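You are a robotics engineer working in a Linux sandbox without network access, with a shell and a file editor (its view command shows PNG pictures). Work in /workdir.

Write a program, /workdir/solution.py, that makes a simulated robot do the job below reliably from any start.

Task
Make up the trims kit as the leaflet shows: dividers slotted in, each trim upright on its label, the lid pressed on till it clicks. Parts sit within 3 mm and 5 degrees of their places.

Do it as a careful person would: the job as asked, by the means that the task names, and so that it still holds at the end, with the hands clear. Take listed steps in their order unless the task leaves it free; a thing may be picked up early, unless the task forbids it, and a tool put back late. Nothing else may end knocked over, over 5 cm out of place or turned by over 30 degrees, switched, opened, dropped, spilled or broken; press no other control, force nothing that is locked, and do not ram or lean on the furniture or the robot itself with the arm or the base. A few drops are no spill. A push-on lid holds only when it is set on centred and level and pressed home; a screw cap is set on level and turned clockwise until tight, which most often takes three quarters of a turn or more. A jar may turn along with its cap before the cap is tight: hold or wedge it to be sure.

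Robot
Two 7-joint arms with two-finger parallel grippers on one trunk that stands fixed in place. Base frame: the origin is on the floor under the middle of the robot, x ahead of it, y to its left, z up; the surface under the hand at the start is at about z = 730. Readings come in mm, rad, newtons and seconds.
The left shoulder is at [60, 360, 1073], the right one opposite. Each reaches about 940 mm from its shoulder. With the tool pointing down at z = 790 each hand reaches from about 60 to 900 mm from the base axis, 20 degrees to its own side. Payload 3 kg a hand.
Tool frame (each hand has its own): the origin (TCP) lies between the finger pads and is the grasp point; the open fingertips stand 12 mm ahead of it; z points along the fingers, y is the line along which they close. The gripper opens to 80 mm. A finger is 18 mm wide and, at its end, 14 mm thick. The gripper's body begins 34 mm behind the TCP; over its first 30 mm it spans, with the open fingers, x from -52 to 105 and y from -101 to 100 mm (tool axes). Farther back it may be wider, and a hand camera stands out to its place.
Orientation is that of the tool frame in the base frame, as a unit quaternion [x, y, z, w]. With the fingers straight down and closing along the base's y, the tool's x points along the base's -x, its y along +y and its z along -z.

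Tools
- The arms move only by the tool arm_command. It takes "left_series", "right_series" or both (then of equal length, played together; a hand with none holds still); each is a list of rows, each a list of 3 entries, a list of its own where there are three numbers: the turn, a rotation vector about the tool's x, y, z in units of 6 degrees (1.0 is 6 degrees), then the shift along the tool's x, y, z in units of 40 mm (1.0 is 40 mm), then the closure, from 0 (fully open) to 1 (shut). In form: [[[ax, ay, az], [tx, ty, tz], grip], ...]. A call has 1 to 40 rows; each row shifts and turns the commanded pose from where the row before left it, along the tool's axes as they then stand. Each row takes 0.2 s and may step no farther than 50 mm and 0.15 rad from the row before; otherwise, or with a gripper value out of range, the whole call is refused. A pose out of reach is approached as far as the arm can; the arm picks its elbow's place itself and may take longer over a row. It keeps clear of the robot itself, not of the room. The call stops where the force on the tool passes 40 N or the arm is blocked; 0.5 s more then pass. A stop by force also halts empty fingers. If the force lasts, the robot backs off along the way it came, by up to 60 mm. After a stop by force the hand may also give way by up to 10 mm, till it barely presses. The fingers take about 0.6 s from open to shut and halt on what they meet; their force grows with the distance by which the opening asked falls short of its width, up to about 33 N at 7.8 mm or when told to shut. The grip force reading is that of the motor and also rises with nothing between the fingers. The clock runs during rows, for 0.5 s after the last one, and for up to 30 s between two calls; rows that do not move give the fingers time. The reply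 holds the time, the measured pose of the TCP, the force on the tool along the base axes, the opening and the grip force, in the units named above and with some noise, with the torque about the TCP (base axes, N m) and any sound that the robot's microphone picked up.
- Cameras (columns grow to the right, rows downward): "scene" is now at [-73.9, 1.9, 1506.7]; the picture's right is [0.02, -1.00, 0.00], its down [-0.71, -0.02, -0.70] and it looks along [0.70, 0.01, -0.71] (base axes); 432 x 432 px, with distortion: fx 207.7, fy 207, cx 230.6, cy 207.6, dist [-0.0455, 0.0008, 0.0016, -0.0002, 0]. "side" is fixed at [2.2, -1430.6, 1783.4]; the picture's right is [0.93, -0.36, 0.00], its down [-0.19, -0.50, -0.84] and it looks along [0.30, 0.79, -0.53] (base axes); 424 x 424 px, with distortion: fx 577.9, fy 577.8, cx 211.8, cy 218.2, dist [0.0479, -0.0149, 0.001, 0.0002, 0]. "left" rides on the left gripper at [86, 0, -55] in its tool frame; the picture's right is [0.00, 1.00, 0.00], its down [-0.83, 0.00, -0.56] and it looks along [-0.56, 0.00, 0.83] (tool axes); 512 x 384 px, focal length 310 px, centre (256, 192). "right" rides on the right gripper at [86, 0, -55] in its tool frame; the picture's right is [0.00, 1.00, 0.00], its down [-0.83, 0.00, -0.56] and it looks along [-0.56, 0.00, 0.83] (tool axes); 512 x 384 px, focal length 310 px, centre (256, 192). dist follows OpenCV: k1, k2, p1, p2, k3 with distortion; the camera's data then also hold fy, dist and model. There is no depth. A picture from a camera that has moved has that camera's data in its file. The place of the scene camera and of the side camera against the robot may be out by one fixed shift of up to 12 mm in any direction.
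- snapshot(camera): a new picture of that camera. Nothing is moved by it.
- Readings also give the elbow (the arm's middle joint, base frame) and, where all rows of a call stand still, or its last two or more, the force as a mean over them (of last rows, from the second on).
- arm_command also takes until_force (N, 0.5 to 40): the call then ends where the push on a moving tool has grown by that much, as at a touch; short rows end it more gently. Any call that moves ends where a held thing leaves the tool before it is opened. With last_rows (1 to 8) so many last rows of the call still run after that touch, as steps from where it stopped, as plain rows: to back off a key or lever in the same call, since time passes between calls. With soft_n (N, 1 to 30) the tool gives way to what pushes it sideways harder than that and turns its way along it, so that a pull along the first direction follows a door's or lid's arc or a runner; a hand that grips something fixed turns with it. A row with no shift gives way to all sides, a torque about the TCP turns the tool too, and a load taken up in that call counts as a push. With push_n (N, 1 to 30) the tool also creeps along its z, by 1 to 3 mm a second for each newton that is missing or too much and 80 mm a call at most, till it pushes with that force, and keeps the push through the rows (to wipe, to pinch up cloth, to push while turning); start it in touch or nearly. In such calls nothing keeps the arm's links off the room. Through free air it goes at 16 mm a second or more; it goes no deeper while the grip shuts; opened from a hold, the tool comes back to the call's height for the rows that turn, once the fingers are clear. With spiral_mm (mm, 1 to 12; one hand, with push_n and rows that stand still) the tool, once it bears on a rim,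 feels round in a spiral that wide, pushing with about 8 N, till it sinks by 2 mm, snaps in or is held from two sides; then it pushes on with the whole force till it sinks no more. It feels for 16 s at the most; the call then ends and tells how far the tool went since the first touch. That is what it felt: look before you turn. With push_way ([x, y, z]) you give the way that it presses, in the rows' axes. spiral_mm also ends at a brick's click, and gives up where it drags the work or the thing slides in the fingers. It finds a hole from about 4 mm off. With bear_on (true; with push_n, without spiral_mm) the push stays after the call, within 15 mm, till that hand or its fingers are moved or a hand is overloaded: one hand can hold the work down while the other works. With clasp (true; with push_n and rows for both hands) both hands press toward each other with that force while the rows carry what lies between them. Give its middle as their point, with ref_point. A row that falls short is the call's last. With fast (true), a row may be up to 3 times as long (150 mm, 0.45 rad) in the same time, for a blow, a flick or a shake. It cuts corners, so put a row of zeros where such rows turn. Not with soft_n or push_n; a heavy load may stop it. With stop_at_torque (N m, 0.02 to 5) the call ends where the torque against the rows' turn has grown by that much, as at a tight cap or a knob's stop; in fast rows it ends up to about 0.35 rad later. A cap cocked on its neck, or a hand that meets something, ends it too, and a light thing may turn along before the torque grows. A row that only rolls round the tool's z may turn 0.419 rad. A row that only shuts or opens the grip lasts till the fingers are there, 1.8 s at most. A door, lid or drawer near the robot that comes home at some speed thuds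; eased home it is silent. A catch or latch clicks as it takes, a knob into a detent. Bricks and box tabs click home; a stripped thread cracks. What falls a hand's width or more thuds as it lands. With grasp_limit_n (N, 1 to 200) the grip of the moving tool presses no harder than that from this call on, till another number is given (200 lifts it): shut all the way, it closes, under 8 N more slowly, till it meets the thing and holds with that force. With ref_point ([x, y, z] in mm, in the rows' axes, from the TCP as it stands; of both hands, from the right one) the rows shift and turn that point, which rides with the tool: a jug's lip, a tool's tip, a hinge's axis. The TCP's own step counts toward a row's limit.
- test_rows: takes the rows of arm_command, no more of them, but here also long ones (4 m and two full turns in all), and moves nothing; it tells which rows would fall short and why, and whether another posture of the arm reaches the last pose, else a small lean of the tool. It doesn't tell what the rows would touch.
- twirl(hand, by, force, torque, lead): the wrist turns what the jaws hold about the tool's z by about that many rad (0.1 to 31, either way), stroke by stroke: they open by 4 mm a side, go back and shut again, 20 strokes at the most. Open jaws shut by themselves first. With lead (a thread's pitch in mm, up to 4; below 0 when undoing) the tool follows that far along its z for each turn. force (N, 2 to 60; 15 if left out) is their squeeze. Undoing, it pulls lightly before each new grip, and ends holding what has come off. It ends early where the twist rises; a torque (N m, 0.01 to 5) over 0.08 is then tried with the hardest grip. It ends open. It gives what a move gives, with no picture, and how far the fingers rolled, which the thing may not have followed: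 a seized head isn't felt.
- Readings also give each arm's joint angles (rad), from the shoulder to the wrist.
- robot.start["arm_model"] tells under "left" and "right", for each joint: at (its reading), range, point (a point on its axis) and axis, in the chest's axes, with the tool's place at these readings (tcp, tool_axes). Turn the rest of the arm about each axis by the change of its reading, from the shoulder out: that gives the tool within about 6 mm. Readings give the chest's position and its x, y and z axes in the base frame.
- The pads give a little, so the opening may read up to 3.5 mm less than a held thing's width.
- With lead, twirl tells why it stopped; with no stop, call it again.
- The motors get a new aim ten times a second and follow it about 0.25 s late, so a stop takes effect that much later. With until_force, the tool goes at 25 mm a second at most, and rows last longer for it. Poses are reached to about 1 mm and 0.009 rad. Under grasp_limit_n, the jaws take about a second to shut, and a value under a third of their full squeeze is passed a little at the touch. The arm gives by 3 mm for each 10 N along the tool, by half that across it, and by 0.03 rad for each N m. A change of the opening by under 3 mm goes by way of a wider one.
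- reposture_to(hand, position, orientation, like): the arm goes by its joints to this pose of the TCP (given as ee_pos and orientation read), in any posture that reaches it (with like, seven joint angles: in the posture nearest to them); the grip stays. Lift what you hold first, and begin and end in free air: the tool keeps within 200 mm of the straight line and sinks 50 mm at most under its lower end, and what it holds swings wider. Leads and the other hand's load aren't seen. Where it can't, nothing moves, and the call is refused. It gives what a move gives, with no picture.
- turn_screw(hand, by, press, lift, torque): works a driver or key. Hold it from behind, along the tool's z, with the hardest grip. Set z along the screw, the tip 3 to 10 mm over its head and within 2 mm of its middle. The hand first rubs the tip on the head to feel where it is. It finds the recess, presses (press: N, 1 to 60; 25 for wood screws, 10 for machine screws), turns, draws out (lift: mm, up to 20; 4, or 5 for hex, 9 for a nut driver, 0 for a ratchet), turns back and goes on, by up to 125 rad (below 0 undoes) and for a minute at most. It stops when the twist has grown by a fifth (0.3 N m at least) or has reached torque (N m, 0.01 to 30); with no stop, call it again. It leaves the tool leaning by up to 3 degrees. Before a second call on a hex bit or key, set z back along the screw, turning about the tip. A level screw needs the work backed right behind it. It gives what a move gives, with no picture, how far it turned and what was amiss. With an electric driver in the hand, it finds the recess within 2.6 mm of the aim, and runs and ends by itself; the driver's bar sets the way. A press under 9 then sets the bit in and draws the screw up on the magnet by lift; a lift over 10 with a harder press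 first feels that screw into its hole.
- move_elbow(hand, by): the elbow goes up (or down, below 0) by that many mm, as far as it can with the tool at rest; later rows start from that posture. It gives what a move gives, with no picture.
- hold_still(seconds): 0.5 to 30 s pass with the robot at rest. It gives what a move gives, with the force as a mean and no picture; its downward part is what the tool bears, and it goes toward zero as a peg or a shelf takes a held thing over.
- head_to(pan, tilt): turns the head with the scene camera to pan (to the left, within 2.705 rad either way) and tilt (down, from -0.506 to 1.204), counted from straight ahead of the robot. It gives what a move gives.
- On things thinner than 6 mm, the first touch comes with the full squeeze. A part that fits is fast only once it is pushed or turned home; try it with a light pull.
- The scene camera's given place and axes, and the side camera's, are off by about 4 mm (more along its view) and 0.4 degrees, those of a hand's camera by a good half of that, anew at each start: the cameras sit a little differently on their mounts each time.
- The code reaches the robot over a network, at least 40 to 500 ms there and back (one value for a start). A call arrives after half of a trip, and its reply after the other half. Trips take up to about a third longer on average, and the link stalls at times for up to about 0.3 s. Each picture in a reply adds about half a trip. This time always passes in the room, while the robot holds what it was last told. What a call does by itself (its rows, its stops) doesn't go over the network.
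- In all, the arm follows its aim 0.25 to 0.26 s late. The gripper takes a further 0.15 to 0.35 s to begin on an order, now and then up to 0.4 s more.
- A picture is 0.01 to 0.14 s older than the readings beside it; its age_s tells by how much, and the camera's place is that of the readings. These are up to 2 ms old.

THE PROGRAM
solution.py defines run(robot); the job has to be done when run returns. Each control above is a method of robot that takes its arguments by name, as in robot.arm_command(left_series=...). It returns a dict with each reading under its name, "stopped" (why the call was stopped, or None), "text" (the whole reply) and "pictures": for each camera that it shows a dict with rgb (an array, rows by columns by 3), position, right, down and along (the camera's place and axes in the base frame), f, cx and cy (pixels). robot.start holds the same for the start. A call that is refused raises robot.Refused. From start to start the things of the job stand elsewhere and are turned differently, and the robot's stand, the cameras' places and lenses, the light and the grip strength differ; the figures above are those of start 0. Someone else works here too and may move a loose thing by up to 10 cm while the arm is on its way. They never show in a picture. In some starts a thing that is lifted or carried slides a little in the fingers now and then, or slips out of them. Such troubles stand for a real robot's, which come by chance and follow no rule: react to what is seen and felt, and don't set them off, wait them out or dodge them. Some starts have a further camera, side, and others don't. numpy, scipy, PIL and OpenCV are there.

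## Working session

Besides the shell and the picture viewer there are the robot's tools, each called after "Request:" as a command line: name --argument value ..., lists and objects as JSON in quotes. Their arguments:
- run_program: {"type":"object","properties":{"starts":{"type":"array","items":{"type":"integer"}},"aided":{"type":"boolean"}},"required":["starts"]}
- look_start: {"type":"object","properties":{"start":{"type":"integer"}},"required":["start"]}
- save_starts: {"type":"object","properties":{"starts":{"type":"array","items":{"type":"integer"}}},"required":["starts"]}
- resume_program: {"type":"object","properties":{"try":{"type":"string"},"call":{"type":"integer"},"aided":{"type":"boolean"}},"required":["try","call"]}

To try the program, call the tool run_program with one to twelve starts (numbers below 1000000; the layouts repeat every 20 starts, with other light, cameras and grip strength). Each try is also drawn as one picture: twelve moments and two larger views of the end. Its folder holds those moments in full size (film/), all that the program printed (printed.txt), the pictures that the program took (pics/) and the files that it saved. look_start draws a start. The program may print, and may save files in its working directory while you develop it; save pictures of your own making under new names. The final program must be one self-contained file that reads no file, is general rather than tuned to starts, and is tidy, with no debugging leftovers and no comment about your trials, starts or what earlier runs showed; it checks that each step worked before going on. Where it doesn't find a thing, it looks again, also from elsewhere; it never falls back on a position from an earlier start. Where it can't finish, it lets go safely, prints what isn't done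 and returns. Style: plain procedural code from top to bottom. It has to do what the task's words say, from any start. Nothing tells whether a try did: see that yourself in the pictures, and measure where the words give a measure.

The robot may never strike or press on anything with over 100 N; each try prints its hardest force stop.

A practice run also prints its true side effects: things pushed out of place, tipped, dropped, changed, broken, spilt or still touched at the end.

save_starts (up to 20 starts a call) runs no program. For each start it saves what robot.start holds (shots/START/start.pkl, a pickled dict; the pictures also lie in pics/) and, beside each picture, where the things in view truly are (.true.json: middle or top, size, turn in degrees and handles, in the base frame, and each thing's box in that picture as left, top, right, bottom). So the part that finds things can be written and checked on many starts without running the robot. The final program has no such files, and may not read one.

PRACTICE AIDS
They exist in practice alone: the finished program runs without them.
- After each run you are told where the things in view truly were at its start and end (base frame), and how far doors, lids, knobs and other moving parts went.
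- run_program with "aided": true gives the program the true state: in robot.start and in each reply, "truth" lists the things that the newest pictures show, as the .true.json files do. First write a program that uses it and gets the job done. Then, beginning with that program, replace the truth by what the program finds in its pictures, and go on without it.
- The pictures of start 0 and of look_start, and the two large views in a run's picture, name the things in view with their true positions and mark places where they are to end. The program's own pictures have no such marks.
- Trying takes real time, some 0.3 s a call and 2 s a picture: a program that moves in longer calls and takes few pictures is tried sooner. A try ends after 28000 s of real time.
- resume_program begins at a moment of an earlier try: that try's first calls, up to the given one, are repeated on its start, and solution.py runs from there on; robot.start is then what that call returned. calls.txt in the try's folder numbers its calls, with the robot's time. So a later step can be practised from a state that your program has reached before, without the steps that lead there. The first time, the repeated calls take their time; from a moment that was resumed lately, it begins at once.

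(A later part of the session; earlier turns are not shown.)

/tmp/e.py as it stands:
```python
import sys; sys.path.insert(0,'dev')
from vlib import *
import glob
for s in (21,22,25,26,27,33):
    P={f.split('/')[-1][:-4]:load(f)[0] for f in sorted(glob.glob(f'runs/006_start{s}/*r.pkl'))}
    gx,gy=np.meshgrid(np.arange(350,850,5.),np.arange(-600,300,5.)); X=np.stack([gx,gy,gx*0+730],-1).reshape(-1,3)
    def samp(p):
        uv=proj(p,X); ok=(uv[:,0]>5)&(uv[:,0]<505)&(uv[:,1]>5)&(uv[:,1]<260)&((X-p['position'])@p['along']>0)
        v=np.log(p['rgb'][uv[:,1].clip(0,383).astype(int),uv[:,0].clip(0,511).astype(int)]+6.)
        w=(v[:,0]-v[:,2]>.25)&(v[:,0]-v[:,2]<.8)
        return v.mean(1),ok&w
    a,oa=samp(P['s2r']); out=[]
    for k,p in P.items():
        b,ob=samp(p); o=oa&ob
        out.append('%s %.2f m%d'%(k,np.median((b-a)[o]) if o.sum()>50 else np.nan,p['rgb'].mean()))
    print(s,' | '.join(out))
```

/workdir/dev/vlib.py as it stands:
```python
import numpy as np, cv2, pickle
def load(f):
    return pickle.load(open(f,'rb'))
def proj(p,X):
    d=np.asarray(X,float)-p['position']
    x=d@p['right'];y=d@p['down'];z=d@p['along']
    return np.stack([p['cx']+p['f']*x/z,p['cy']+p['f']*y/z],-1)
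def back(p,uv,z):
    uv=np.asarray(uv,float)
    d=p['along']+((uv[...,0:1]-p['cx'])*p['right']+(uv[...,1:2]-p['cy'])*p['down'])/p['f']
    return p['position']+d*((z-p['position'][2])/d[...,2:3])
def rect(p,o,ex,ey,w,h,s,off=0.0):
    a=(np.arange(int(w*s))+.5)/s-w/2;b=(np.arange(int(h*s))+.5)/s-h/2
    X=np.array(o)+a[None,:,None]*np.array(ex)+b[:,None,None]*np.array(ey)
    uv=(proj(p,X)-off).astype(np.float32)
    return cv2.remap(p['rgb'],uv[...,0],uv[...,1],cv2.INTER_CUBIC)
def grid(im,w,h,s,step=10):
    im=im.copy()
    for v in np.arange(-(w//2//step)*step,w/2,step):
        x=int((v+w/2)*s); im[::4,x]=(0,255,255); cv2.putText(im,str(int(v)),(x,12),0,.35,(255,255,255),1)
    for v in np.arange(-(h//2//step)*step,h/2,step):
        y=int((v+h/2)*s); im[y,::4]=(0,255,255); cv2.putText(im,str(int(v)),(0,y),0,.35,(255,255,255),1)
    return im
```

```bash
cd /workdir; cat src/6_job.py; cat src/z_dev.py
```

```text
# ---------------------------------------------------------------- the case

def case_in_reach(job, offset, spare):
    """Whether, with the case shifted so, some hand reaches every cell, and the hand by the rack every slot."""
    def reaches(hand, x, y, spare):
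        p = in_case(job, x, y, DIVIDER_TOP) + offset
        return within_reach(hand, p, attitude(easy_yaw(hand, p)), spare)

    return (all(reaches(nearest_hand(job.lid), x, y, spare) for x in SLOTS for y in (-15, 15))
            and all(any(reaches(hand, x, y, spare) for hand in HANDS) for x in CELL_X for y in (-CELL_Y, CELL_Y)))


def rim_grasps(job, case):
    places = [(x, y, 0) for x in (-91, -30, 30, 91) for y in (-67.5, 67.5)] + [(x, y, 90) for x in (-123.5, 123.5) for y in (-33, 33)]
    return [option(in_case(job, x, y, RIM + TIP - 5.5), case.R @ turned(Z, yaw + half_turn) @ DOWN, 18.0, np.hypot(x, y) / 8)
            for x, y, yaw in places for half_turn in (0, 180)]


def slide_case(job, clear_of=None):
    """Slide the case by its rim, the shortest free way, to where all of it is in reach and it is well clear of that thing."""
    case = job.case
    plan = hover_over(job, case, rim_grasps)
    skirt = case.p + block(-125, 125, -69, 69, -22, -10, 10) @ case.R.T
    others = standing_about(job, case)
    allowed = [min(8.0, distance_to(other, skirt).min() - 0.5) for other in others]
    offsets = sorted((np.array([x, y, 0.0]) for x in range(-200, 101, 10) for y in range(-200, 201, 10)), key=np.linalg.norm)
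    for offset in offsets if plan else ():
        swept = skirt + np.linspace(0, 1, 15)[:, None, None] * offset
        if (case_in_reach(job, offset, 18) and within_reach(plan.hand, plan.p + offset, plan.R)
                and (not clear_of or distance_to(case, clear_of.p - offset) > distance_to(case, clear_of.p) + 35)
                and all(distance_to(other, swept).min() > least for other, least in zip(others, allowed))):
            break
    else:
        raise Mishap("there is no free way to slide the case")
    if glide(job, plan.hand, plan.p, plan.R, 5.0, until_force=4):
        set_gap(job, plan.hand, 0)
        if gap_of(job, plan.hand) > 1.5:
            shift(job, plan.hand, offset, 5.0, until_force=9)
            case.p = case.p + (tool(job, plan.hand)[0] - plan.p) * (1, 1, 0)
    set_gap(job, plan.hand, plan.gap)
    shift(job, plan.hand, HOVER * Z)
    if not recognise(job, case, [look(job, plan.hand)]):
        find_again(job, plan.hand, case)
    if not case_in_reach(job, np.zeros(3), 4):
        raise Mishap("the case did not come along")


def pick_up(job, thing, grasps):
    """Take the thing, having first slid the case if that is partly out of reach or stands in the hand's way."""
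    if job.busy and elbow_swing(job, job.busy) > 1.4:
        park(job, job.busy)
    if not case_in_reach(job, np.zeros(3), 4):
        slide_case(job)
    for second_look in (False, True):
        plan = hover_over(job, thing, grasps)
        if plan:
            return grasp(job, thing, plan)
        if second_look and distance_to(job.case, thing.p) < 130:
            slide_case(job, thing)
        thing.lost = True
    raise Mishap(f"no hand can get at the {thing.name}")


# ---------------------------------------------------------------- the dividers

def divider_grasps(job, divider):
    """From above; a short one a little off its middle, so that the fingers miss the long one that it crosses."""
    turns = [divider.R @ turned(Z, half_turn) @ DOWN for half_turn in (0, 180)]
    hands = [hand for hand in HANDS if within_reach(hand, job.case.p, attitude(easy_yaw(hand, job.case.p)))]
    along = 13.5 if divider.slot[1] else 0
    return [option(divider.p + 15 * Z + along * R[:, 0], R, gap, 18 - gap, hands) for R in turns for gap in (17.0, 11.0)]


def enter_case(job, p, R):
    """Dip the divider's nearer end into the case, slide it up to its wall and level it; then both ends are in.

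    If it meets something, how far it has pushed the case tells how it sits off in the fingers."""
    load, hand = job.load, job.load.hand
    half_length, slot = load.thing.half[0], (load.thing.slot[0], 0, RIM)
    along = R @ load.R[:, 0]
    along *= np.sign(along @ (shoulder(hand) - p))
    level = p + (RIM - 8 - CASE_FLOOR) * Z
    pivot = np.r_[(level + R @ load.p + half_length * along)[:2], RIM]
    tip = rotation(np.cross(Z, along) * 11 / half_length)
    dipped, push, play_in_slot = pivot + tip @ (level - pivot), 0.4 + half_length / 60, 1.1

    def gets_to(place, turn, force):
        return any(glide(job, hand, place, turn, 3.0, until_force=force) for _ in range(2))

    glide(job, hand, dipped - 5 * along + 20 * Z, tip @ R)
    near_end_in = gets_to(dipped - 5 * along, tip @ R, 3)
    if (near_end_in and gets_to(dipped + (push + play_in_slot) * along, tip @ R, 12)
            and gets_to(level + (push - 0.3) * along, R, 3)):
        return p + push * along
    shift(job, hand, 30 * Z, 8.0)
    before = in_case(job, *slot)
    recognise(job, job.case, [look(job, hand)])
    pushed = (in_case(job, *slot) - before) @ along
    off = 5 if not near_end_in else min(pushed - push, 8) if pushed > 0.8 else -4
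    load.p = load.p + off * along @ R
    raise Mishap(f"the {load.thing.name} caught on the case")


def slot_divider(job, divider):
    """Lower the divider into its slot by feel. One that sticks part way is pressed down, since it would lift the case."""
    x, yaw = divider.slot
    if not job.load:
        pick_up(job, divider, divider_grasps)
    hand = job.load.hand
    p, R = hover_over_case(job, lambda: poses_to_set(job, x, 0, CASE_FLOOR + 20, yaw))
    p = enter_case(job, p, R)
    glide(job, hand, p - 6 * Z, R, 5.0, until_force=9)
    if tool(job, hand)[0][2] > p[2] + 12:
        feel_for_seat(job)
    proud = tool(job, hand)[0][2] - p[2]
    let_go(job, 12)
    divider.p, divider.home = in_case(job, x, 0, CASE_FLOOR + 20), True
    job.case.shape = case_shape([one.slot for one in job.dividers if one.home])
    if abs(proud) > 1.5:
        press_divider(job, hand, divider)
    return True


def press_divider(job, hand, divider):
    """Press a divider down near both ends and feel whether its top is then at the right height."""
    x, yaw = divider.slot
    for _ in range(3):
        if not recognise(job, job.case, [look(job, hand)]):
            find_again(job, hand, job.case)
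        heights = [fingertips_onto(job, hand, in_case(job, x + along * (yaw == 0), along * (yaw != 0), DIVIDER_TOP), 16, (yaw + 90, yaw - 90))
                   for along in (0.65 * divider.half[0], -0.65 * divider.half[0])]
        shift(job, hand, 45 * Z)
        proud = np.abs(np.array(heights) - DIVIDER_TOP).max()
        if proud < 1.5:
            return
    if proud > 3:
        job.faults.append(f"the {divider.name} is not right down in its slot")


# ---------------------------------------------------------------- the trims

# The fingers fit a cell only at this angle to its sides, and only down to this height round the widest trims.
CELL_ANGLE = 39.5
LOWEST_TIP = CASE_FLOOR + 28.5


def cell_of(job, trim, z):
    return in_case(job, CELL_X[trim.cell[0]], CELL_Y * trim.cell[1], z)


def cell_turns(job):
    return [job.case.R @ turned(Z, yaw + half_turn) @ DOWN for yaw in (CELL_ANGLE, -CELL_ANGLE) for half_turn in (0, 180)]


def lowest_tip(trim):
    return LOWEST_TIP - (17 - trim.half[0]) * 0.7


def hands_for_cell(job, trim):
    return [hand for hand in HANDS if any(within_reach(hand, cell_of(job, trim, DIVIDER_TOP), R) for R in cell_turns(job))]


def endwise_grasps(trim):
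    """Grasps by the two ends, for a trim that lies alongside something."""
    heading = np.degrees(np.arctan2(trim.R[1, 2], trim.R[0, 2]))
    turns = [turned(Z, heading + quarter) @ DOWN @ turned(Y, slant) for quarter in (90, -90) for slant in range(-45, 46, 15)]
    return [option(trim.p - back * R[:, 2], R, 2 * trim.half[2] + spare, 300 + 0.4 * tilt_of(-R) + back - spare, endwise=True)
            for R in turns for back in (0, 4, 8, 12) for spare in (16, 9)]


def trim_grasps(job, trim):
    """Grasps by the top that can go straight into the cell, and deeper or slanted ones for a stop on the way."""
    radius, _, top = trim.half
    upright = tilt_of(trim.R) < 1
    placers = hands_for_cell(job, trim)
    lap = max(6.5, CASE_FLOOR + 2 * top - lowest_tip(trim))
    axis = trim.R[:, 2]
    level = turned(Z, 0 if upright else np.degrees(np.arctan2(axis[1], axis[0]))) @ turned(Y, tilt_of(trim.R))
    options = []
    for other_end in (False, True) if trim.two_ended and tilt_of(trim.R) > 60 else (False,):
        frame = level @ turned(X, 180 * other_end)
        for spin in turned(Z, np.arange(0, 360, 15.0)):
            for slant in (0, 10, -10, 20, -20, 30, -30, 38, -38, 45, -45, 60, -60, 75, -75, 90, -90, 105, -105, 120, -120):
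                R = frame @ spin @ DOWN @ turned(Y, -slant)
                if R[2, 2] > -0.6 or abs(R[2, 1]) > (0.4 if tilt_of(trim.R) < 60 else 0.1):
                    continue
                cost = 100 + 100 * (abs(slant) > 45) + 0.4 * tilt_of(-R) + 0.4 * abs(slant) + 40 * abs(R[2, 1])
                for gap, cramp in ((2 * radius + 18, 0), (2 * radius + 9, 14)):
                    options += [option(trim.p + (top - 11) * frame[:, 2] - back * R[:, 2], R, gap, cost + cramp + back ** 2 / 5,
                                       other_end=other_end) for back in range(0, 17 if upright and abs(slant) < 40 else 9, 4)]
                    if upright and slant == 0:
                        options.append(option(trim.p + (top - lap + TIP) * Z, R, gap, cramp, placers, direct=True))
    return options + (endwise_grasps(trim) if tilt_of(trim.R) > 75 else [])


def free_spots(job, trim):
    """Bare places on the table within easy reach of a hand that can fill the trim's cell."""
    spots = np.array([(x, y, TABLE + 10) for x in range(370, 700, 30) for y in range(-390, 421, 30)])
    room = np.min([distance_to(other, spots) for other in standing_about(job)], axis=0)
    easy = np.any([np.linalg.norm((spots - shoulder(hand))[:, :2], axis=1) < 680 for hand in hands_for_cell(job, trim)], axis=0)
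    cost = 0.1 * np.linalg.norm(spots - job.case.p, axis=1) + 0.03 * np.linalg.norm(spots - tool(job, job.load.hand)[0], axis=1) - room.clip(0, 90)
    ranked = [(spots[i], cost[i]) for i in np.argsort(cost) if easy[i] and room[i] > 35]
    return [(spot, cost) for spot, cost in ranked[:70] if min(wood_share(job.survey, spot, radius) for radius in (15, 45)) > 0.75]


def ways_to_set_down(job, trim, spots):
    """Tool poses that stand the held trim on a spot, or else lay it with its top toward the robot."""
    load = job.load
    slant = 90 if load.plan.endwise else np.degrees(np.arctan2(-load.R[0, 2], -load.R[2, 2]))
    options = []
    for tilt, extra in ((0, 0), (4, 8), (8, 16), (12, 28), (16, 45), (90, 150)):
        pitch = slant - np.sign(slant) * tilt
        for yaw in range(0, 360, 30) if abs(pitch) < 52 and (tilt <= abs(slant) or tilt == 90) else ():
            R = turned(Z, yaw) @ DOWN @ turned(Y, -pitch)
            axis = R @ load.R[:, 2]
            height = TABLE + abs(axis[2]) * trim.half[2] + np.hypot(*axis[:2]) * trim.half[0]
            facing = 40 * axis[0] if tilt == 90 else 25 * -R[0, 2]
            options += [option(np.r_[spot[:2], height] - R @ load.p, R, load.width + 20, cost + extra + facing, spot=spot)
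                        for spot, cost in spots]
    return options


def set_down(job, trim):
    """Put the held trim on a free spot, upright if the grasp allows, so that it can be taken up afresh."""
    hand = job.load.hand
    shift(job, hand, 40 * Z)
    feel_load(job, photograph(job, hand))
    spots = free_spots(job, trim)
    for _ in range(4):
        plan = best_plan(job, ways_to_set_down(job, trim, [one for one in spots if within_reach(
            hand, one[0], attitude(easy_yaw(hand, one[0])), 30)][:12]), [hand])
        if not plan:
            break
        travel(job, hand, plan.p + 60 * Z, plan.R)
        view = photograph(job, hand)
        feel_load(job, view)
        if wood_share([prepare(job, view)], plan.spot, 28) > 0.7:
            glide(job, hand, plan.p + 12 * Z, plan.R)
            glide(job, hand, plan.p - 5 * Z, plan.R, 2.5, until_force=2.5)
            return let_go(job, plan.gap)
        spots = [one for one in spots if np.linalg.norm(one[0] - plan.spot) > 70]
    put_back(job)
    raise Mishap(f"there is no room to set the {trim.name} down")


def lower_into_cell(job, trim):
    """Stand the held trim on its label; False, with the trim still held, if it sits too badly in the fingers."""
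    load, hand = job.load, job.load.hand
    p, R = hover_over_case(job, lambda: [(cell_of(job, trim, DIVIDER_TOP), R) for R in cell_turns(job)])
    foot = R @ (load.p - trim.half[2] * load.R[:, 2])
    height = max(CASE_FLOOR + 0.7 - foot[2], lowest_tip(trim) + TIP)
    if tilt_of(R @ load.R) > 7 or np.linalg.norm(foot[:2]) > 4 or height + foot[2] > CASE_FLOOR + 11:
        return False
    leeway = 1.0 + 0.7 * (17 - trim.half[0])
    p = np.r_[p[:2] - foot[:2] * min(1.0, leeway / np.linalg.norm(foot[:2])), height]
    steer(job, hand, np.r_[p[:2], max(height, RIM + TIP) + 4], R, until_force=3)
    steer(job, hand, p, R, until_force=3)
    if tool(job, hand)[0][2] + foot[2] > CASE_FLOOR + 12:
        shift(job, hand, 45 * Z, 8.0)
        raise Mishap(f"the {trim.name} met something on the way into its cell")
    let_go(job, max(gap_of(job, hand) + 3.3, 2 * trim.half[0] + 1.2 + leeway))
    trim.home = True
    return True


def off_label(job, trim, views, clearly=0.4):
    """How far the trim stands from the middle of its label, or None if it isn't seen upright in its cell."""
    middle = cell_of(job, trim, CASE_FLOOR + trim.half[2])
    if match(views, trim.in_cell, middle[None], np.eye(3)[None], 0)[2][0] < 0.3:
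        return None
    fit = max((polish(views, trim.in_cell, (middle, np.eye(3)), (loose, loose, 0, 0, 0, 0)) for loose in (1.5, 6, 9)),
              key=lambda one: one.merit)
    return fit.p - middle if fit.edges > clearly and fit.tones > 0.15 else None


def hand_for_cell(job, trim):
    placers = hands_for_cell(job, trim) or [nearest_hand(job.case)]
    return job.busy if job.busy in placers else placers[0]


def look_into_cell(job, trim, wrist=None):
    """Views of the trim's cell: from where the hand is, if it is just above, or with the wrist turned by that much."""
    hand = hand_for_cell(job, trim)
    if wrist is None and np.linalg.norm(tool(job, hand)[0] - cell_of(job, trim, RIM + 45)) < 30:
        views = [look(job, hand)]
    else:
        views = look_at(job, hand, cell_of(job, trim, DIVIDER_TOP), 170, wrist or 0)
    if recognise(job, job.case, views):
        return views
    find_again(job, hand, job.case)
    return []


def centre_on_label(job, trim):
    """Check the trim from above and, while it is off the middle of its label, slide it with a fingertip."""
    off = np.zeros(3)
    for wrist in (0, 0, 90, -90, 45, -45):
        off = off_label(job, trim, look_into_cell(job, trim, wrist if off is None else None))
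        if off is not None and np.linalg.norm(off) < 1.7:
            return True
        if off is not None:
            hand = hand_for_cell(job, trim)
            fingertips_onto(job, hand, cell_of(job, trim, CASE_FLOOR + 2 * trim.half[2]) + off, 2)
            p, R = tool(job, hand)
            play(job, {hand: [(p, R)] * 3 + line(hand, (p, R), (p - off, R), 0.6) + [(p - off, R)] * 2}, push_n=2.5)
            shift(job, hand, (RIM + 45 - p[2]) * Z, 8.0)
    return False


def place_trim(job, trim):
    """One move with the trim: into its cell if it can go straight there, else to a better place."""
    if trim.lost and off_label(job, trim, look_into_cell(job, trim, 0), 0.52) is not None:
        trim.lost, trim.home = False, True
    if not trim.home:
        if not job.load:
            pick_up(job, trim, trim_grasps)
        if not (job.load.plan.direct and lower_into_cell(job, trim)):
            set_down(job, trim)
            return False
    centre_on_label(job, trim)
    return True


def check_trims(job, case):
    """Look over the filled case, and closely at any trim that seems to be off its label."""
    hand = nearest_hand(case)
    views = look_at(job, hand, case.p, 230, slant=10)
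    if not recognise(job, case, views):
        find_again(job, hand, case)
        return False
    offs = [off_label(job, trim, views) for trim in job.trims]
    for trim, off in zip(job.trims, offs):
        if (off is None or np.linalg.norm(off) > 2) and not centre_on_label(job, trim):
            job.faults.append(f"the {trim.name} does not stand squarely on its label")
    return True


# ---------------------------------------------------------------- the lid

def lid_grasps(job, lid):
    """Across the handle, leaning no more than the reach calls for."""
    options = []
    for half_turn in (0, 180):
        for pitch in range(-28, 29, 4):
            for roll in range(-18, 19, 3):
                R = lid.R @ turned(Z, half_turn) @ DOWN @ turned(Y, pitch) @ turned(X, roll)
                rise = 11.5 + 9 * abs(np.sin(np.radians(pitch))) + 28 * abs(np.sin(np.radians(roll)))
                options.append(option(lid.p + rise * lid.R[:, 2], R, 32.0, 2 * abs(pitch) + 5 * abs(roll)))
    return options


def press_lid_on(job, lid):
    """Set the lid on the rim and press it till it clicks; while it doesn't, lift it and try a little to one side."""
    if not job.load:
        pick_up(job, lid, lid_grasps)
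    hand = job.load.hand
    for x, y in ((0, 0), (4, 0), (-4, 0), (0, 2.5), (0, -2.5), (8, 0), (-8, 0)):
        p, R = hover_over_case(job, lambda: poses_to_set(job, x, y, RIM - 6 + lid.half[2], 0))
        job.clicked = False
        if steer(job, hand, p + 13 * Z, R, until_force=6):
            glide(job, hand, p - 8 * Z, R, 2.0, until_force=6)
        for force in (28, 34):
            if not job.clicked:
                shift(job, hand, -16 * Z, 1.3, until_force=max(1.0, force - job.reply[hand + "_force"][2]))
        if job.clicked:
            let_go(job, 40)
            lid.home = True
            return True
        shift(job, hand, 15 * Z, 4.0)
    put_back(job)
    raise Mishap("the lid does not click on")


# ---------------------------------------------------------------- the whole job

def new_job(robot):
    job = SimpleNamespace(robot=robot, reply=robot.start, grip=dict.fromkeys(HANDS, 0.0), load=None, busy=None, wood={},
                          mount={hand: np.zeros(6) for hand in HANDS}, survey=[], faults=[], clicked=False)
    job.case = new_thing("case", (125, 69, 26), case_shape([]), [(0, 26)], supports=(TABLE,), seeds=2000)
    job.leaflet, job.lid = leaflet_thing(), lid_thing()
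    job.dividers = [divider_thing("long divider", 121, SLOTS, (0, 0))] + [divider_thing("short divider", 65, (), (x, 90)) for x in SLOTS]
    job.trims = [trim_thing(name, make, colour, (column, row)) for name, make, colour, column, row in KIT]
    small = sorted(job.trims + [trim_thing(*spare, None) for spare in SPARES], key=lambda trim: -np.hypot(*TONES[trim.colour][2:]))
    job.boards = [board_thing(), board_thing()]
    job.things = [job.case, job.leaflet, job.lid, *job.dividers, *job.boards, *small]
    return job


def persist(job, step, thing):
    """Repeat a step until it says that it is done; False after too many mishaps, with the hand empty."""
    mishaps = 0
    for _ in range(16):
        try:
            if step(job, thing):
                return True
        except (Mishap, job.robot.Refused) as mishap:
            print(f"{mishap}; trying again")
            mishaps += 1
            if mishaps == 6:
                break
    if job.load:
        put_back(job)
    return False


def withdraw(job):
    """Let go of any load and take the hand well clear of the kit."""
    for _ in range(3):
        try:
            if job.load:
                put_back(job)
            if job.busy:
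                park(job, job.busy)
        except (Mishap, job.robot.Refused) as mishap:
            print(f"While taking the hand clear: {mishap}")


def run(robot):
    job = new_job(robot)
    try:
        take_stock(job)
        if all(persist(job, slot_divider, divider) and not job.faults for divider in job.dividers):
            left_over = [trim for trim in job.trims if not persist(job, place_trim, trim)]
            if all([persist(job, place_trim, trim) for trim in left_over]):
                persist(job, check_trims, job.case)
                persist(job, press_lid_on, job.lid)
    except (Mishap, robot.Refused) as mishap:
        print(f"Stopping: {mishap}")
    withdraw(job)
    job.faults += [f"the {thing.name} is not in place" for thing in job.dividers + job.trims + [job.lid] if not thing.home]
    print("Not done: " + "; ".join(job.faults) if job.faults else "The kit is made up and the lid has clicked on.")


# ================= development hooks
import pickle, time, os
np.set_printoptions(suppress=True, precision=1, linewidth=200)
_LIMIT = 1500; _T0 = time.time()
_D = SimpleNamespace(n=0, job=None, truth={}, depth=0, f=open('log.txt', 'w', buffering=1))
def _log(*a): print('%5.0f' % (_D.job.reply['t'] if _D.job else 0), ' ' * _D.depth, *a, file=_D.f)
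def _true(name, p, R=None):
    key = {'case': 'trims case', 'lid': 'trims case lid', 'board': 'trims kit parts board'}.get(name, name)
    c = [t for t in _D.truth.get('now', []) if (key == t['name'] or (name != 'case' and key in t['name']))]
    if not c or p is None: return ''
    t = min(c, key=lambda t: np.linalg.norm(p - t['centre']))
    if R is not None: return 'TRUE %s tilt %s' % (R.T @ (t['centre'] - p), t['tilt'])
    return 'ERR %s tilt %s yaw %s' % (p - t['centre'], t['tilt'], t['yaw'])
def _wrap(name, after=None, before=None):
    fn = globals()[name]
    def w(*a, **k):
        if before: before(*a, **k)
        _D.depth += bool(before)
        try: r = fn(*a, **k)
        finally: _D.depth -= bool(before)
        if after: after(r, *a, **k)
        return r
    globals()[name] = w
def _yaw(R): return np.degrees(np.arctan2(R[1, 0], R[0, 0]))
def _newjob(job, robot):
    _D.job = job
    class Spy:
        start = robot.start; Refused = robot.Refused
        def __getattr__(self, n):
            def call(**k):
                r = getattr(robot, n)(**k)
                if r.get('t', 0) > _LIMIT: raise RuntimeError('dev time limit')
                if n == 'snapshot': _D.truth['now'] = r.get('truth') or []; _D.truth.setdefault('all', []).extend(_D.truth['now'])
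                if n == 'reposture_to': _log('REPOSTURE', k['hand'], r[k['hand'] + '_joint angles'], r['stopped'])
                if n == 'test_rows' and 'fall short' in r['text']: _log('TEST', r['text'][:200])
                if n == 'arm_command':
                    x = [l for l in r['text'].split('\n') if not l.startswith(('left_', 'right_', 'chest', 'head', 't:')) and 'joints allow' not in l and 'stops so far' not in l and 'by as much as was asked' not in l]
                    if x: _log('REPLY', x)
                    if r['stopped']: h = 'left' if 'left_series' in k else 'right'; _log('stop', h, r[h + '_ee_pos'], r[h + '_force'], 'gap', r[h + '_finger_gap'])
                return r
            return call
    job.robot = Spy()
_wrap('new_job', _newjob)
def _photo(v, job, hand):
    _D.n += 1; v.n = _D.n
    L = job.load
    pickle.dump(dict(jpg=cv2.imencode('.png', v.rgb)[1], hand=hand, focal=v.focal, tool=v.tool, gap=v.gap, truth=_D.truth['now'], mount=job.mount, wood=dict(job.wood),
        load=L and (L.hand, L.thing.name, L.p, L.R), things=[(t.name, t.p, t.R, t.home) for t in job.things]), open('v%03d.pkl' % _D.n, 'wb'))
_wrap('photograph', _photo)
_F = {}
def _conv(r, job, views, thing, fit, *a): _F.setdefault(id(thing), []).append((-fit.quality, 'e%.2f t%.2f s%.2f%s' % (fit.edges, fit.tones, fit.share, '' if r else ' x')))
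_wrap('convincing', _conv)
def _rec(r, job, thing, views):
    if len(views) > 1: _D.truth['now'] = _D.truth['all'][:400]
    _log('see', thing.name, [v.n for v in views][:2], r, thing.p, '' if thing.p is None else 'tilt %.0f yaw %.1f' % (tilt_of(thing.R), _yaw(thing.R)), [x[1] for x in sorted(_F.pop(id(thing), []))[:2]], _true(thing.name, thing.p))
_wrap('recognise', _rec)
_wrap('calibrate', lambda r, job: _log('mount', {h: np.round(m, 2).tolist() for h, m in job.mount.items()}, job.case.p))
_wrap('best_plan', lambda r, job, o, *a, **k: _log('plan', len(o), r and (r.hand, r.p, 'lean %.0f gap %.0f cost %.0f' % (tilt_of(-r.R), r.gap, r.cost), getattr(r, 'direct', ''))))
def _pitch(R): return np.degrees(np.arctan2(-R[0, 2], -R[2, 2]))
_wrap('grasp', lambda r, job, t, g: _log('held', t.name, 'ENDWISE' * g.endwise, gap_of(job, g.hand), job.load.p, 'pitch %.1f' % _pitch(job.load.R)))
_P = []
_wrap('polish', lambda r, *a, **k: (_P.append(r), _P.__delitem__(slice(0, -3))))
def _feel0(job, v): _D.was = job.load.p, job.load.R
def _feel(r, job, v):
    L = job.load; p, R = v.tool; tr = _true(L.thing.name, p + R @ _D.was[0], R)
    if not L.thing.shape.turned: return _log('inhand', v.n, tr)
    f = max(_P, key=lambda one: one.merit + 0.08 * (one is _P[0]))
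    _log('inhand', v.n, _D.was[0], 'pitch %.1f' % _pitch(_D.was[1]), 'SEEN', R.T @ (f.p - p) - _D.was[0], '%.1f m%.2f' % (_pitch(R.T @ f.R) - _pitch(_D.was[1]), f.merit), 'TAKEN' * (L.p is not _D.was[0]), 'gap', v.gap, tr)
_wrap('feel_load', _feel, _feel0)
_wrap('travel', lambda r, job, hand, p, R: (elbow_swing(job, hand) > 1.0 or np.linalg.norm(tool(job, hand)[0] - p) > 4) and _log('JOINTS', hand, job.reply[hand + '_joint angles'], 'short', tool(job, hand)[0] - p))
_wrap('let_go', None, lambda job, gap: _log('let go', tool(job, job.load.hand)[0], 'gap %.1f -> %.1f' % (gap_of(job, job.load.hand), gap)))
_wrap('off_label', lambda r, job, t, views, *a: _log('off', t.name, [v.n for v in views], r, _true(t.name, cell_of(job, t, CASE_FLOOR + t.half[2]) + (0 if r is None else r))))
_wrap('fingertips_onto', lambda r, job, hand, top, *f: _log('fingertips', top, '%.1f' % r))
for _n in ('slot_divider', 'place_trim', 'press_lid_on', 'find_again', 'set_down', 'put_back', 'check_trims', 'slide_case', 'feel_for_seat'):
    _wrap(_n, None, (lambda n: lambda job, *a: _log(n.upper(), *[getattr(x, 'name', x) for x in a], 'cpu %.0f wall %.0f' % (time.process_time(), time.time() - _T0)))(_n))
_print = print
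def print(*a, **k):
    if 'file' not in k: _log('PRINT', *a)
    _print(*a, **k)
def _result(r, job):
    T = job.robot.snapshot(camera='scene').get('truth') or []
    c = [t for t in T if t['name'] == 'trims case']
    if not c: return _log('RESULT no truth')
    cp = np.array(c[0]['centre']); out = []
    yaw = _yaw(job.case.R); yaw += np.clip((c[0]['yaw'] - yaw + 90) % 180 - 90 - np.clip((c[0]['yaw'] - yaw + 90) % 180 - 90, -0.5, 0.5), -90, 90)
    Rc = turned(Z, yaw)
    want = [(d.name, (d.slot[0], 0, 0)) for d in job.dividers] + [(t.name, (CELL_X[t.cell[0]], CELL_Y * t.cell[1], t.half[2] - 20)) for t in job.trims] + [('case lid', (0, 0, 33))]
    for name, w in want:
        e = min(((np.linalg.norm((t['centre'] - cp) @ Rc - w), t['tilt']) for t in T if name in t['name']), default=(99, 99))
        out.append((round(float(e[0]), 1), e[1], name))
    _log('RESULT', 'OK' if all(e < 3 and t < 5 for e, t, _ in out) else 'BAD', sorted(out)[::-1][:3], 'tilt', max(o[1] for o in out))
_wrap('withdraw', _result)
```

```bash
cd /workdir; cat dev/e.py; cat dev/harness.py; cat dev/sub.py; tail -40 runs/029_start62/log.txt | cut -c1-260
```

```text
"""Offline helpers on the real program's code."""
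import sys, pickle, glob, importlib.util, numpy as np, cv2
from types import SimpleNamespace
src = ''.join(open(f).read() for f in sorted(glob.glob('/workdir/src/[1-9]_*.py')))
exec(src, globals())
np.set_printoptions(suppress=True, precision=1, linewidth=200)
def load(run, n, hide_load=True):
    d = pickle.load(open(f'/workdir/runs/{run}/v{n:03d}.pkl', 'rb'))
    job = new_job(SimpleNamespace(start={}))
    job.mount, job.wood = d['mount'], d['wood']
    if not job.wood or n <= 18:
        last = pickle.load(open(sorted(glob.glob(f'/workdir/runs/{run}/v*.pkl'))[-1], 'rb'))
        job.mount, job.wood = last['mount'], last['wood']
    for t, (name, p, R, home) in zip(job.things, d['things']): t.p, t.R, t.home = p, R, home
    job.case.shape = case_shape([one.slot for one in job.dividers if one.home])
    if d['load']:
        h, name, p, R = d['load'][:4]
        cands = [t for t in job.things if t.name == name and not t.home]
        job.load = SimpleNamespace(hand=h, thing=cands[0], p=p, R=R)
    rgb = cv2.imdecode(d['jpg'], 1)
    v = aim_view(job, SimpleNamespace(hand=d['hand'], rgb=rgb, focal=d['focal'], centre=(np.array(rgb.shape[1::-1]) - 1) / 2, tool=d['tool'], gap=d['gap'], n=n, truth=d['truth']))
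    return job, prepare(job, v, None if hide_load or not job.load else job.load.thing)
def thing(job, name): return next(t for t in job.things if t.name == name)
def truth(v, name):
    key = {'case': 'trims case', 'lid': 'trims case lid'}.get(name, name)
    return [t for t in v.truth if key == t['name'] or (name != 'case' and key in t['name'])]
def draw(v, items, scale=2, crop=None):
    im = cv2.resize(v.rgb, None, fx=scale, fy=scale, interpolation=cv2.INTER_CUBIC)
    for shape, p, R, col in items:
        if shape.turned:
            e = R.T @ (v.eye - p); R = R @ rotation(Z * np.arctan2(e[1], e[0]))
        e = R.T @ (v.eye - p); n = shape.count
        face = np.maximum(*(((e - shape.points[:n]) * f[:n]).sum(1) for f in shape.faces)) > 0
        for u in pixels(v, p + shape.points[:n][face] @ R.T):
            cv2.circle(im, tuple(int(x) for x in np.clip((u + 0.5) * scale - 0.5, -999, 9999).round()), 1, col, -1)
    if crop is not None: x0, y0, x1, y1 = (int(c * scale) for c in crop); im = im[max(y0,0):y1, max(x0,0):x1]
    return im
def sheet(ims, cols=2, out='/workdir/v/m1.png'):
    h = max(i.shape[0] for i in ims); w = max(i.shape[1] for i in ims)
    rows = (len(ims) + cols - 1) // cols
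    S = np.zeros((rows * h, cols * w, 3), np.uint8)
    for k, i in enumerate(ims): S[k // cols * h:k // cols * h + i.shape[0], k % cols * w:k % cols * w + i.shape[1]] = i
    cv2.imwrite(out, S[..., ::-1])
if __name__ == '__main__':
    run = sys.argv[1]; ns = [int(a) for a in sys.argv[2:]]
    ims = []
    for n in ns:
        d = pickle.load(open(f'/workdir/runs/{run}/v{n:03d}.pkl', 'rb')); im = cv2.imdecode(d['jpg'], 1).copy()
        if len(ns) <= 2: im = cv2.resize(im, None, fx=1.5, fy=1.5, interpolation=cv2.INTER_CUBIC)
        cv2.putText(im, str(n), (4, 16), 0, 0.6, (255, 255, 0), 2); ims.append(im)
    sheet(ims, 2 if len(ims) <= 4 else 3)


# ================= resume harness
def _view(job, run, n):
    d = pickle.load(open(f'/workdir/runs/{run}/v{n:03d}.pkl', 'rb'))
    rgb = cv2.imdecode(d['jpg'], 1)
    return prepare(job, aim_view(job, SimpleNamespace(hand=d['hand'], rgb=rgb, focal=d['focal'], centre=(np.array(rgb.shape[1::-1]) - 1) / 2, tool=d['tool'], gap=d['gap'], n=n)))
def _rebuild(robot, run, n, busy=None):
    job = new_job(robot)
    d = pickle.load(open(f'/workdir/runs/{run}/v{n:03d}.pkl', 'rb'))
    job.mount, job.wood = d['mount'], d['wood']
    job.survey = [_view(job, run, k) for k in range(1, 13)]
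    for t, (name, p, R, home) in zip(job.things, d['things']): t.p, t.R, t.home = p, R, home
    job.case.shape = case_shape([one.slot for one in job.dividers if one.home])
    job.busy = busy or d['hand']
    for h in HANDS: job.grip[h] = float(np.clip(1 - gap_of(job, h) / 80, 0, 1))
    if d['load']:
        h, name, p, R = d['load'][:4]
        t = [t for t in job.things if t.name == name and not t.home][0]
        job.grip[h] = 1.0
        Rt = t.R @ R.T
        job.load = SimpleNamespace(hand=h, thing=t, p=p, R=R, width=t.width, plan=option(t.p - Rt @ p, Rt, t.width + 16, hand=h, direct=True))
    return job
def _state(job, hand, *names):
    v = photograph(job, hand)
    for name in names:
        key = {'case': 'trims case', 'lid': 'trims case lid'}.get(name, name)
        for t in _D.truth['now']:
            if key == t['name'] or (name != 'case' and key in t['name']): _log('STATE', v.n, name, t['centre'], 'tilt', t['tilt'], 'yaw', t['yaw'])
    return v
def _drop(job):
    L, job.load = job.load, None
    set_gap(job, L.hand, 70)
    here = tool(job, L.hand)[0]
    shift(job, L.hand, 30 * Z)
    set_gap(job, L.hand, 0)
    L.thing.p, L.thing.lost = np.r_[here[:2] + (20, -25), TABLE + L.thing.half[2]], True
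def sub(f, a, b, n=1):
    import glob
    f = glob.glob('/workdir/src/%s*' % f)[0]
    s = open(f).read(); assert s.count(a) >= 1, (f, a); assert n == 0 or s.count(a) == n, (f, a, s.count(a)); open(f, 'w').write(s.replace(a, b))
def between(f, a, b, new):
    import glob
    f = glob.glob('/workdir/src/%s*' % f)[0]
    s = open(f).read(); i = s.index(a); j = s.index(b, i + 1) if b else len(s); open(f, 'w').write(s[:i] + new + s[j:])
  861    see case [92] False [ 684.9 -199.8  756. ] tilt 0 yaw 21.4 ['e0.31 t0.28 s0.49 x', 'e0.31 t0.26 s0.45 x'] ERR [ -83.1   30.2 -154. ] tilt 1 yaw 159.0
  868    see case [93] False [ 684.9 -199.8  756. ] tilt 0 yaw 21.4 ['e0.34 t0.16 s0.26 x', 'e0.23 t0.24 s0.26 x'] ERR [  67.9  -56.8 -154. ] tilt 0 yaw -40.0
  873    REPOSTURE right [-0.454, -0.309, 0.038, 2.693, 0.012, 0.759, -0.426] None
  896    see case [94, 95] False [ 684.9 -199.8  756. ] tilt 0 yaw 21.4 ['e0.10 t0.18 s1.65 x', 'e0.09 t0.18 s1.67 x'] ERR [-4.1  4.2  0. ] tilt 0 yaw 22.0
  896  PRINT the case is nowhere to be seen; trying again
  896  PRESS_LID_ON lid cpu 144 wall 1486
  904   inhand 106 TRUE [-0.6 -0.5  1. ] tilt 0
  904   see case [106] False [ 684.9 -199.8  756. ] tilt 0 yaw 21.4 ['e0.35 t0.17 s0.50 x', 'e0.24 t0.20 s0.36 x'] ERR [ -2.1   1.2 -15. ] tilt 0 yaw 21.0
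  904   FIND_AGAIN right case cpu 145 wall 1506
  907    see case [107] False [ 684.9 -199.8  756. ] tilt 0 yaw 21.4 ['e0.30 t0.28 s0.23 x', 'e0.17 t0.25 s0.61 x'] ERR [  46.9   77.2 -154. ] tilt 0 yaw 59.0
  912    see case [108] False [ 684.9 -199.8  756. ] tilt 0 yaw 21.4 ['e0.24 t0.29 s0.27 x', 'e0.21 t0.29 s0.30 x'] ERR [ -84.1   30.2 -155. ] tilt 1 yaw 159.0
  919    see case [109] False [ 684.9 -199.8  756. ] tilt 0 yaw 21.4 ['e0.20 t0.24 s0.26 x', 'e0.15 t0.26 s0.60 x'] ERR [  67.9  -56.8 -156. ] tilt 0 yaw -40.0
  944    see case [110, 111] False [ 684.9 -199.8  756. ] tilt 0 yaw 21.4 ['e0.12 t0.16 s1.62 x', 'e0.11 t0.17 s1.63 x'] ERR [-4.1  4.2  0. ] tilt 0 yaw 22.0
  944  PRINT the case is nowhere to be seen; trying again
  944  PRESS_LID_ON lid cpu 151 wall 1730
  952   inhand 122 TRUE [-0.5  0.8  0.6] tilt 1
  952   see case [122] True [643.9   7.6 756. ] tilt 0 yaw 111.1 ['e0.38 t0.24 s0.18', 'e0.31 t0.19 s0.35 x'] ERR [-42.1 206.6 -18. ] tilt 1 yaw 22.0
  957   inhand 123 TRUE [-0.2  0.7  0.8] tilt 0
  957   see case [123] False [643.9   7.6 756. ] tilt 0 yaw 111.1 ['e0.29 t0.19 s0.51 x', 'e0.27 t0.19 s0.36 x'] ERR [  0.9  -1.4 -17. ] tilt 0 yaw 111.0
  957   FIND_AGAIN right case cpu 153 wall 1785
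  960    see case [124] False [643.9   7.6 756. ] tilt 0 yaw 111.1 ['e0.22 t0.28 s0.18 x', 'e0.23 t0.19 s0.20 x'] ERR [  18.9   87.6 -154. ] tilt 0 yaw 78.0
  965    see case [125] False [643.9   7.6 756. ] tilt 0 yaw 111.1 ['e0.32 t0.28 s0.26 x', 'e0.28 t0.30 s0.23 x'] ERR [ -88.1    3.6 -156. ] tilt 0 yaw 177.0
  972    see case [126] False [643.9   7.6 756. ] tilt 0 yaw 111.1 ['e0.30 t0.18 s0.50 x', 'e0.17 t0.22 s0.35 x'] ERR [  80.9  -32.4 -156. ] tilt 0 yaw -22.0
  999    see case [127, 128] False [643.9   7.6 756. ] tilt 0 yaw 111.1 ['e0.15 t0.17 s1.83 x', 'e0.15 t0.15 s1.84 x'] ERR [-45.1 211.6   0. ] tilt 0 yaw 22.0
  999  PRINT the case is nowhere to be seen; trying again
  999  PRESS_LID_ON lid cpu 158 wall 1998
 1006   inhand 139 TRUE [-0.6 -0.   1.2] tilt 0
 1006   see case [139] False [643.9   7.6 756. ] tilt 0 yaw 111.1 ['e0.36 t0.16 s0.38 x', 'e0.34 t0.16 s0.34 x'] ERR [ -2.1   1.6 -18. ] tilt 0 yaw 111.0
 1006   FIND_AGAIN right case cpu 158 wall 2028
 1009    see case [140] False [643.9   7.6 756. ] tilt 0 yaw 111.1 ['e0.27 t0.36 s0.26 x', 'e0.27 t0.16 s0.51 x'] ERR [  18.9   85.6 -154. ] tilt 0 yaw 77.0
 1014    see case [141] False [643.9   7.6 756. ] tilt 0 yaw 111.1 ['e0.31 t0.23 s0.54 x', 'e0.27 t0.26 s0.26 x'] ERR [ -88.1    4.6 -154. ] tilt 1 yaw 177.0
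 1021    see case [142] False [643.9   7.6 756. ] tilt 0 yaw 111.1 ['e0.29 t0.32 s0.26 x', 'e0.29 t0.32 s0.26 x'] ERR [  81.9  -34.4 -154. ] tilt 1 yaw -23.0
 1027    REPOSTURE right [-0.463, -0.309, 0.044, 2.691, 0.023, 0.759, -0.435] None
 1050    see case [143, 144] False [643.9   7.6 756. ] tilt 0 yaw 111.1 ['e0.12 t0.15 s1.63 x', 'e0.09 t0.15 s1.67 x'] ERR [-45.1 211.6   0. ] tilt 0 yaw 22.0
 1050  PRINT the case is nowhere to be seen; trying again
 1050  PUT_BACK cpu 164 wall 2254
 1057   stop right [685.9, -200.0, 803.6] [-0.7, 1.0, -6.1] gap 15.9
 1060   let go [ 685.9 -200.   803.6] gap 15.9 -> 32.0
 1067  RESULT BAD [(27.1, 0, 'needle tube'), (17.5, 0, 'press stud tin'), (13.1, 0, 'orange button pot')] tilt 0
 1067  PRINT Not done: the lid is not in place
```

```bash
cd /workdir; grep -n "" runs/029_start62/calls.txt | awk -F: '{print}' | grep -E " t ?=? ?7[678][0-9]|77[0-9]\.|78[0-9]\." | cut -c1-260 | head -30; head -3 runs/029_start62/calls.txt
```

```text
471:471 775.0 s arm_command
472:472 775.1 s snapshot
473:473 776.4 s arm_command
474:474 777.1 s arm_command
475:475 779.4 s arm_command
476:476 783.2 s arm_command
477:477 785.2 s arm_command
478:478 786.2 s arm_command
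479:479 786.5 s test_rows
480:480 788.9 s arm_command
1 2.7 s arm_command
2 2.8 s snapshot
3 2.9 s snapshot
```

```bash
cd /workdir; grep -n "PRESS_LID_ON" runs/029_start62/log.txt | head -2; awk '$1>=740 && $1<=810' runs/029_start62/log.txt | cut -c1-330; ls runs/029_start62 | grep -v pkl
```

```text
224:  748  PRESS_LID_ON lid cpu 122 wall 1028
237:  786  PRESS_LID_ON lid cpu 126 wall 1074
  742   let go [ 611.6 -265.2  777.1] gap 32.8 -> 36.2
  746   see case [69] True [ 685.3 -199.9  756. ] tilt 0 yaw 21.5 ['e0.67 t0.45 s0.56'] ERR [0.3 0.1 0. ] tilt 0 yaw 22.0
  746   off elastic roll [69] [0.5 0.1 0. ] ERR [-0.1  0.2  0. ] tilt 0 yaw -7.0
  746  CHECK_TRIMS case cpu 121 wall 1023
  748   see case [70] True [ 685.2 -199.4  756. ] tilt 0 yaw 21.5 ['e0.85 t0.53 s0.75'] ERR [0.2 0.6 0. ] tilt 0 yaw 22.0
  748   off needle tube [70] [-0.3 -0.2  0. ] ERR [-0.2  0.4  0.5] tilt 0 yaw 169.0
  748   off blue spool [70] [ 0.1 -1.2  0. ] ERR [0.3 1.  0. ] tilt 0 yaw -47.0
  748   off red spool [70] [ 0.7 -0.   0. ] ERR [0.2 0.9 0. ] tilt 0 yaw -8.0
  748   off white spool [70] [-0.4  0.7  0. ] ERR [0.1 1.2 0. ] tilt 0 yaw -136.0
  748   off press stud tin [70] [ 1.3 -0.9  0. ] ERR [ 1.2 -0.2  0. ] tilt 0 yaw 105.0
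  748   off orange button pot [70] [-0.2  0.6  0. ] ERR [-0.2  0.9  0. ] tilt 0 yaw 111.0
  748   off size label roll [70] [-1.   0.6  0. ] ERR [0.1 0.5 0. ] tilt 0 yaw 122.0
  748   off elastic roll [70] [ 0.1 -0.   0. ] ERR [-0.7  0.6  0. ] tilt 0 yaw -7.0
  748  PRESS_LID_ON lid cpu 122 wall 1028
  748   plan 390 ('right', array([ 877.8, -566.1,  768.5]), 'lean 20 gap 32 cost 48', False)
  754   see lid [71] True [ 876.7 -566.4  753.3] tilt 4 yaw 173.9 ['e0.71 t0.56 s0.48', 'e0.69 t0.56 s0.48'] ERR [-2.3  0.6  1.3] tilt 3 yaw -6.0
  754   plan 390 ('right', array([ 877.7, -566.3,  768.5]), 'lean 20 gap 32 cost 48', False)
  768   held lid  15.5 [ 6.   0.  13.8] pitch 24.0
  775   inhand 72 TRUE [-1.5  0.4  1.8] tilt 1
  775   see case [72] True [ 684.9 -199.8  756. ] tilt 0 yaw 21.4 ['e0.62 t0.26 s0.47'] ERR [-0.1  0.2  0. ] tilt 0 yaw 22.0
  777   stop right [685.2, -200.7, 808.9] [0.0, 0.0, 0.2] gap 15.5
  779   REPLY ['heard: snap']
  783   let go [ 684.6 -200.8  805.4] gap 15.5 -> 40.0
  785    REPLY ['stopped in row 2 (right hand): the force on the tool passed its limit at 40 N (the readings are from after the stop); the commanded pose is now the measured one']
  785    stop right [684.0, -201.0, 800.0] [0.3, 0.1, -0.6] gap 40.0
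  786  PRINT stopped in row 2 (right hand): the force on the tool passed its limit at 40 N (the readings are from after the stop); the commanded pose is now the measured one; trying again
  786  PRESS_LID_ON lid cpu 126 wall 1074
  786   plan 390 ('right', array([ 684.7, -200.7,  801.8]), 'lean 1 gap 32 cost 0', False)
  790   see lid [73] True [ 686.1 -199.8  790.3] tilt 0 yaw -158.4 ['e0.63 t0.77 s0.38', 'e0.63 t0.77 s0.38'] ERR [-0.9  0.2  1.3] tilt 0 yaw 22.0
  790   plan 390 ('right', array([ 686.1, -199.8,  801.8]), 'lean 0 gap 32 cost 0', False)
  802   held lid  15.9 [-0.1 -0.  12.3] pitch 0.2
  804   inhand 74 TRUE [-0.7  0.   0.8] tilt 0
  804   see case [74] False [ 684.9 -199.8  756. ] tilt 0 yaw 21.4 ['e0.30 t0.23 s0.15 x', 'e0.30 t0.22 s0.16 x'] ERR [ -1.1  -0.8 -18. ] tilt 0 yaw 21.0
  804   FIND_AGAIN right case cpu 130 wall 1100
  807    see case [75] False [ 684.9 -199.8  756. ] tilt 0 yaw 21.4 ['e0.23 t0.32 s0.23 x', 'e0.23 t0.29 s0.23 x'] ERR [  44.9   76.2 -154. ] tilt 1 yaw 59.0
calls.txt
film
film.png
log.txt
pics
printed.txt
solution.py
```

```bash
cd /workdir; for r in runs/02[6-9]_start*; do echo $r $(grep -A3 "let go" $r/log.txt | tail -4 | grep -E "let go|stop" | cut -c1-150); done 2>/dev/null | tail -32
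```

```text
runs/026_start40 724 let go [665.6 14.3 800.1] gap 16.0 -> 40.0
runs/026_start41 996 let go [640.4 42. 776.6] gap 32.0 -> 36.2
runs/026_start42 835 let go [ 510.7 -276. 767.3] gap 23.0 -> 42.0
runs/026_start43 756 let go [ 677.9 -104.4 807.1] gap 15.6 -> 40.0
runs/026_start44 694 let go [ 478.5 -255.6 800.4] gap 15.7 -> 40.0
runs/026_start45 753 let go [ 550. -209.8 753. ] gap 33.3 -> 54.0
runs/026_start46 646 let go [425.4 -91.3 800.3] gap 15.7 -> 40.0
runs/026_start47 794 let go [641.3 -94.5 801.5] gap 15.6 -> 40.0
runs/027_start4 308 let go [ 483.5 -253. 797.9] gap 15.8 -> 40.0
runs/028_start48 730 let go [ 631.5 -135.4 800.3] gap 15.5 -> 40.0
runs/028_start49 560 let go [600.3 36.1 804.2] gap 15.3 -> 40.0
runs/028_start50 593 let go [526.4 0.3 801.6] gap 16.0 -> 40.0
runs/028_start51 634 let go [ 485.1 -195.9 800.4] gap 15.6 -> 40.0
runs/028_start52 734 let go [ 709.9 -159.1 800. ] gap 16.0 -> 40.0
runs/028_start54 186 let go [648.2 25.2 784.5] gap 2.5 -> 12.0 195 stop right [718.1, 70.9, 827.8] [0.3, -0.2, 1.4] gap 0.2 197 stop right [719.2, 69.9, 827.3] [-2.8, -1.2, 4.0] gap 0.2
runs/028_start55 715 let go [456.2 -82.7 801.3] gap 15.8 -> 40.0
runs/028_start56 658 let go [483.2 -10.2 806.6] gap 16.1 -> 40.0
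runs/029_start54 606 let go [649.5 23.9 800.7] gap 15.8 -> 40.0
runs/029_start57 659 let go [633.5 -83.5 800.4] gap 15.8 -> 40.0
runs/029_start58 196 let go [682.7 80.9 773.9] gap 2.4 -> 12.0
runs/029_start59 960 let go [ 625.4 -161.7 801.1] gap 16.0 -> 40.0
runs/029_start60 708 let go [665.5 14.2 799.2] gap 15.7 -> 40.0
runs/029_start61 671 let go [673.5 -43.3 800.1] gap 15.9 -> 40.0
runs/029_start62 1060 let go [ 685.9 -200. 803.6] gap 15.9 -> 32.0
runs/029_start63
```

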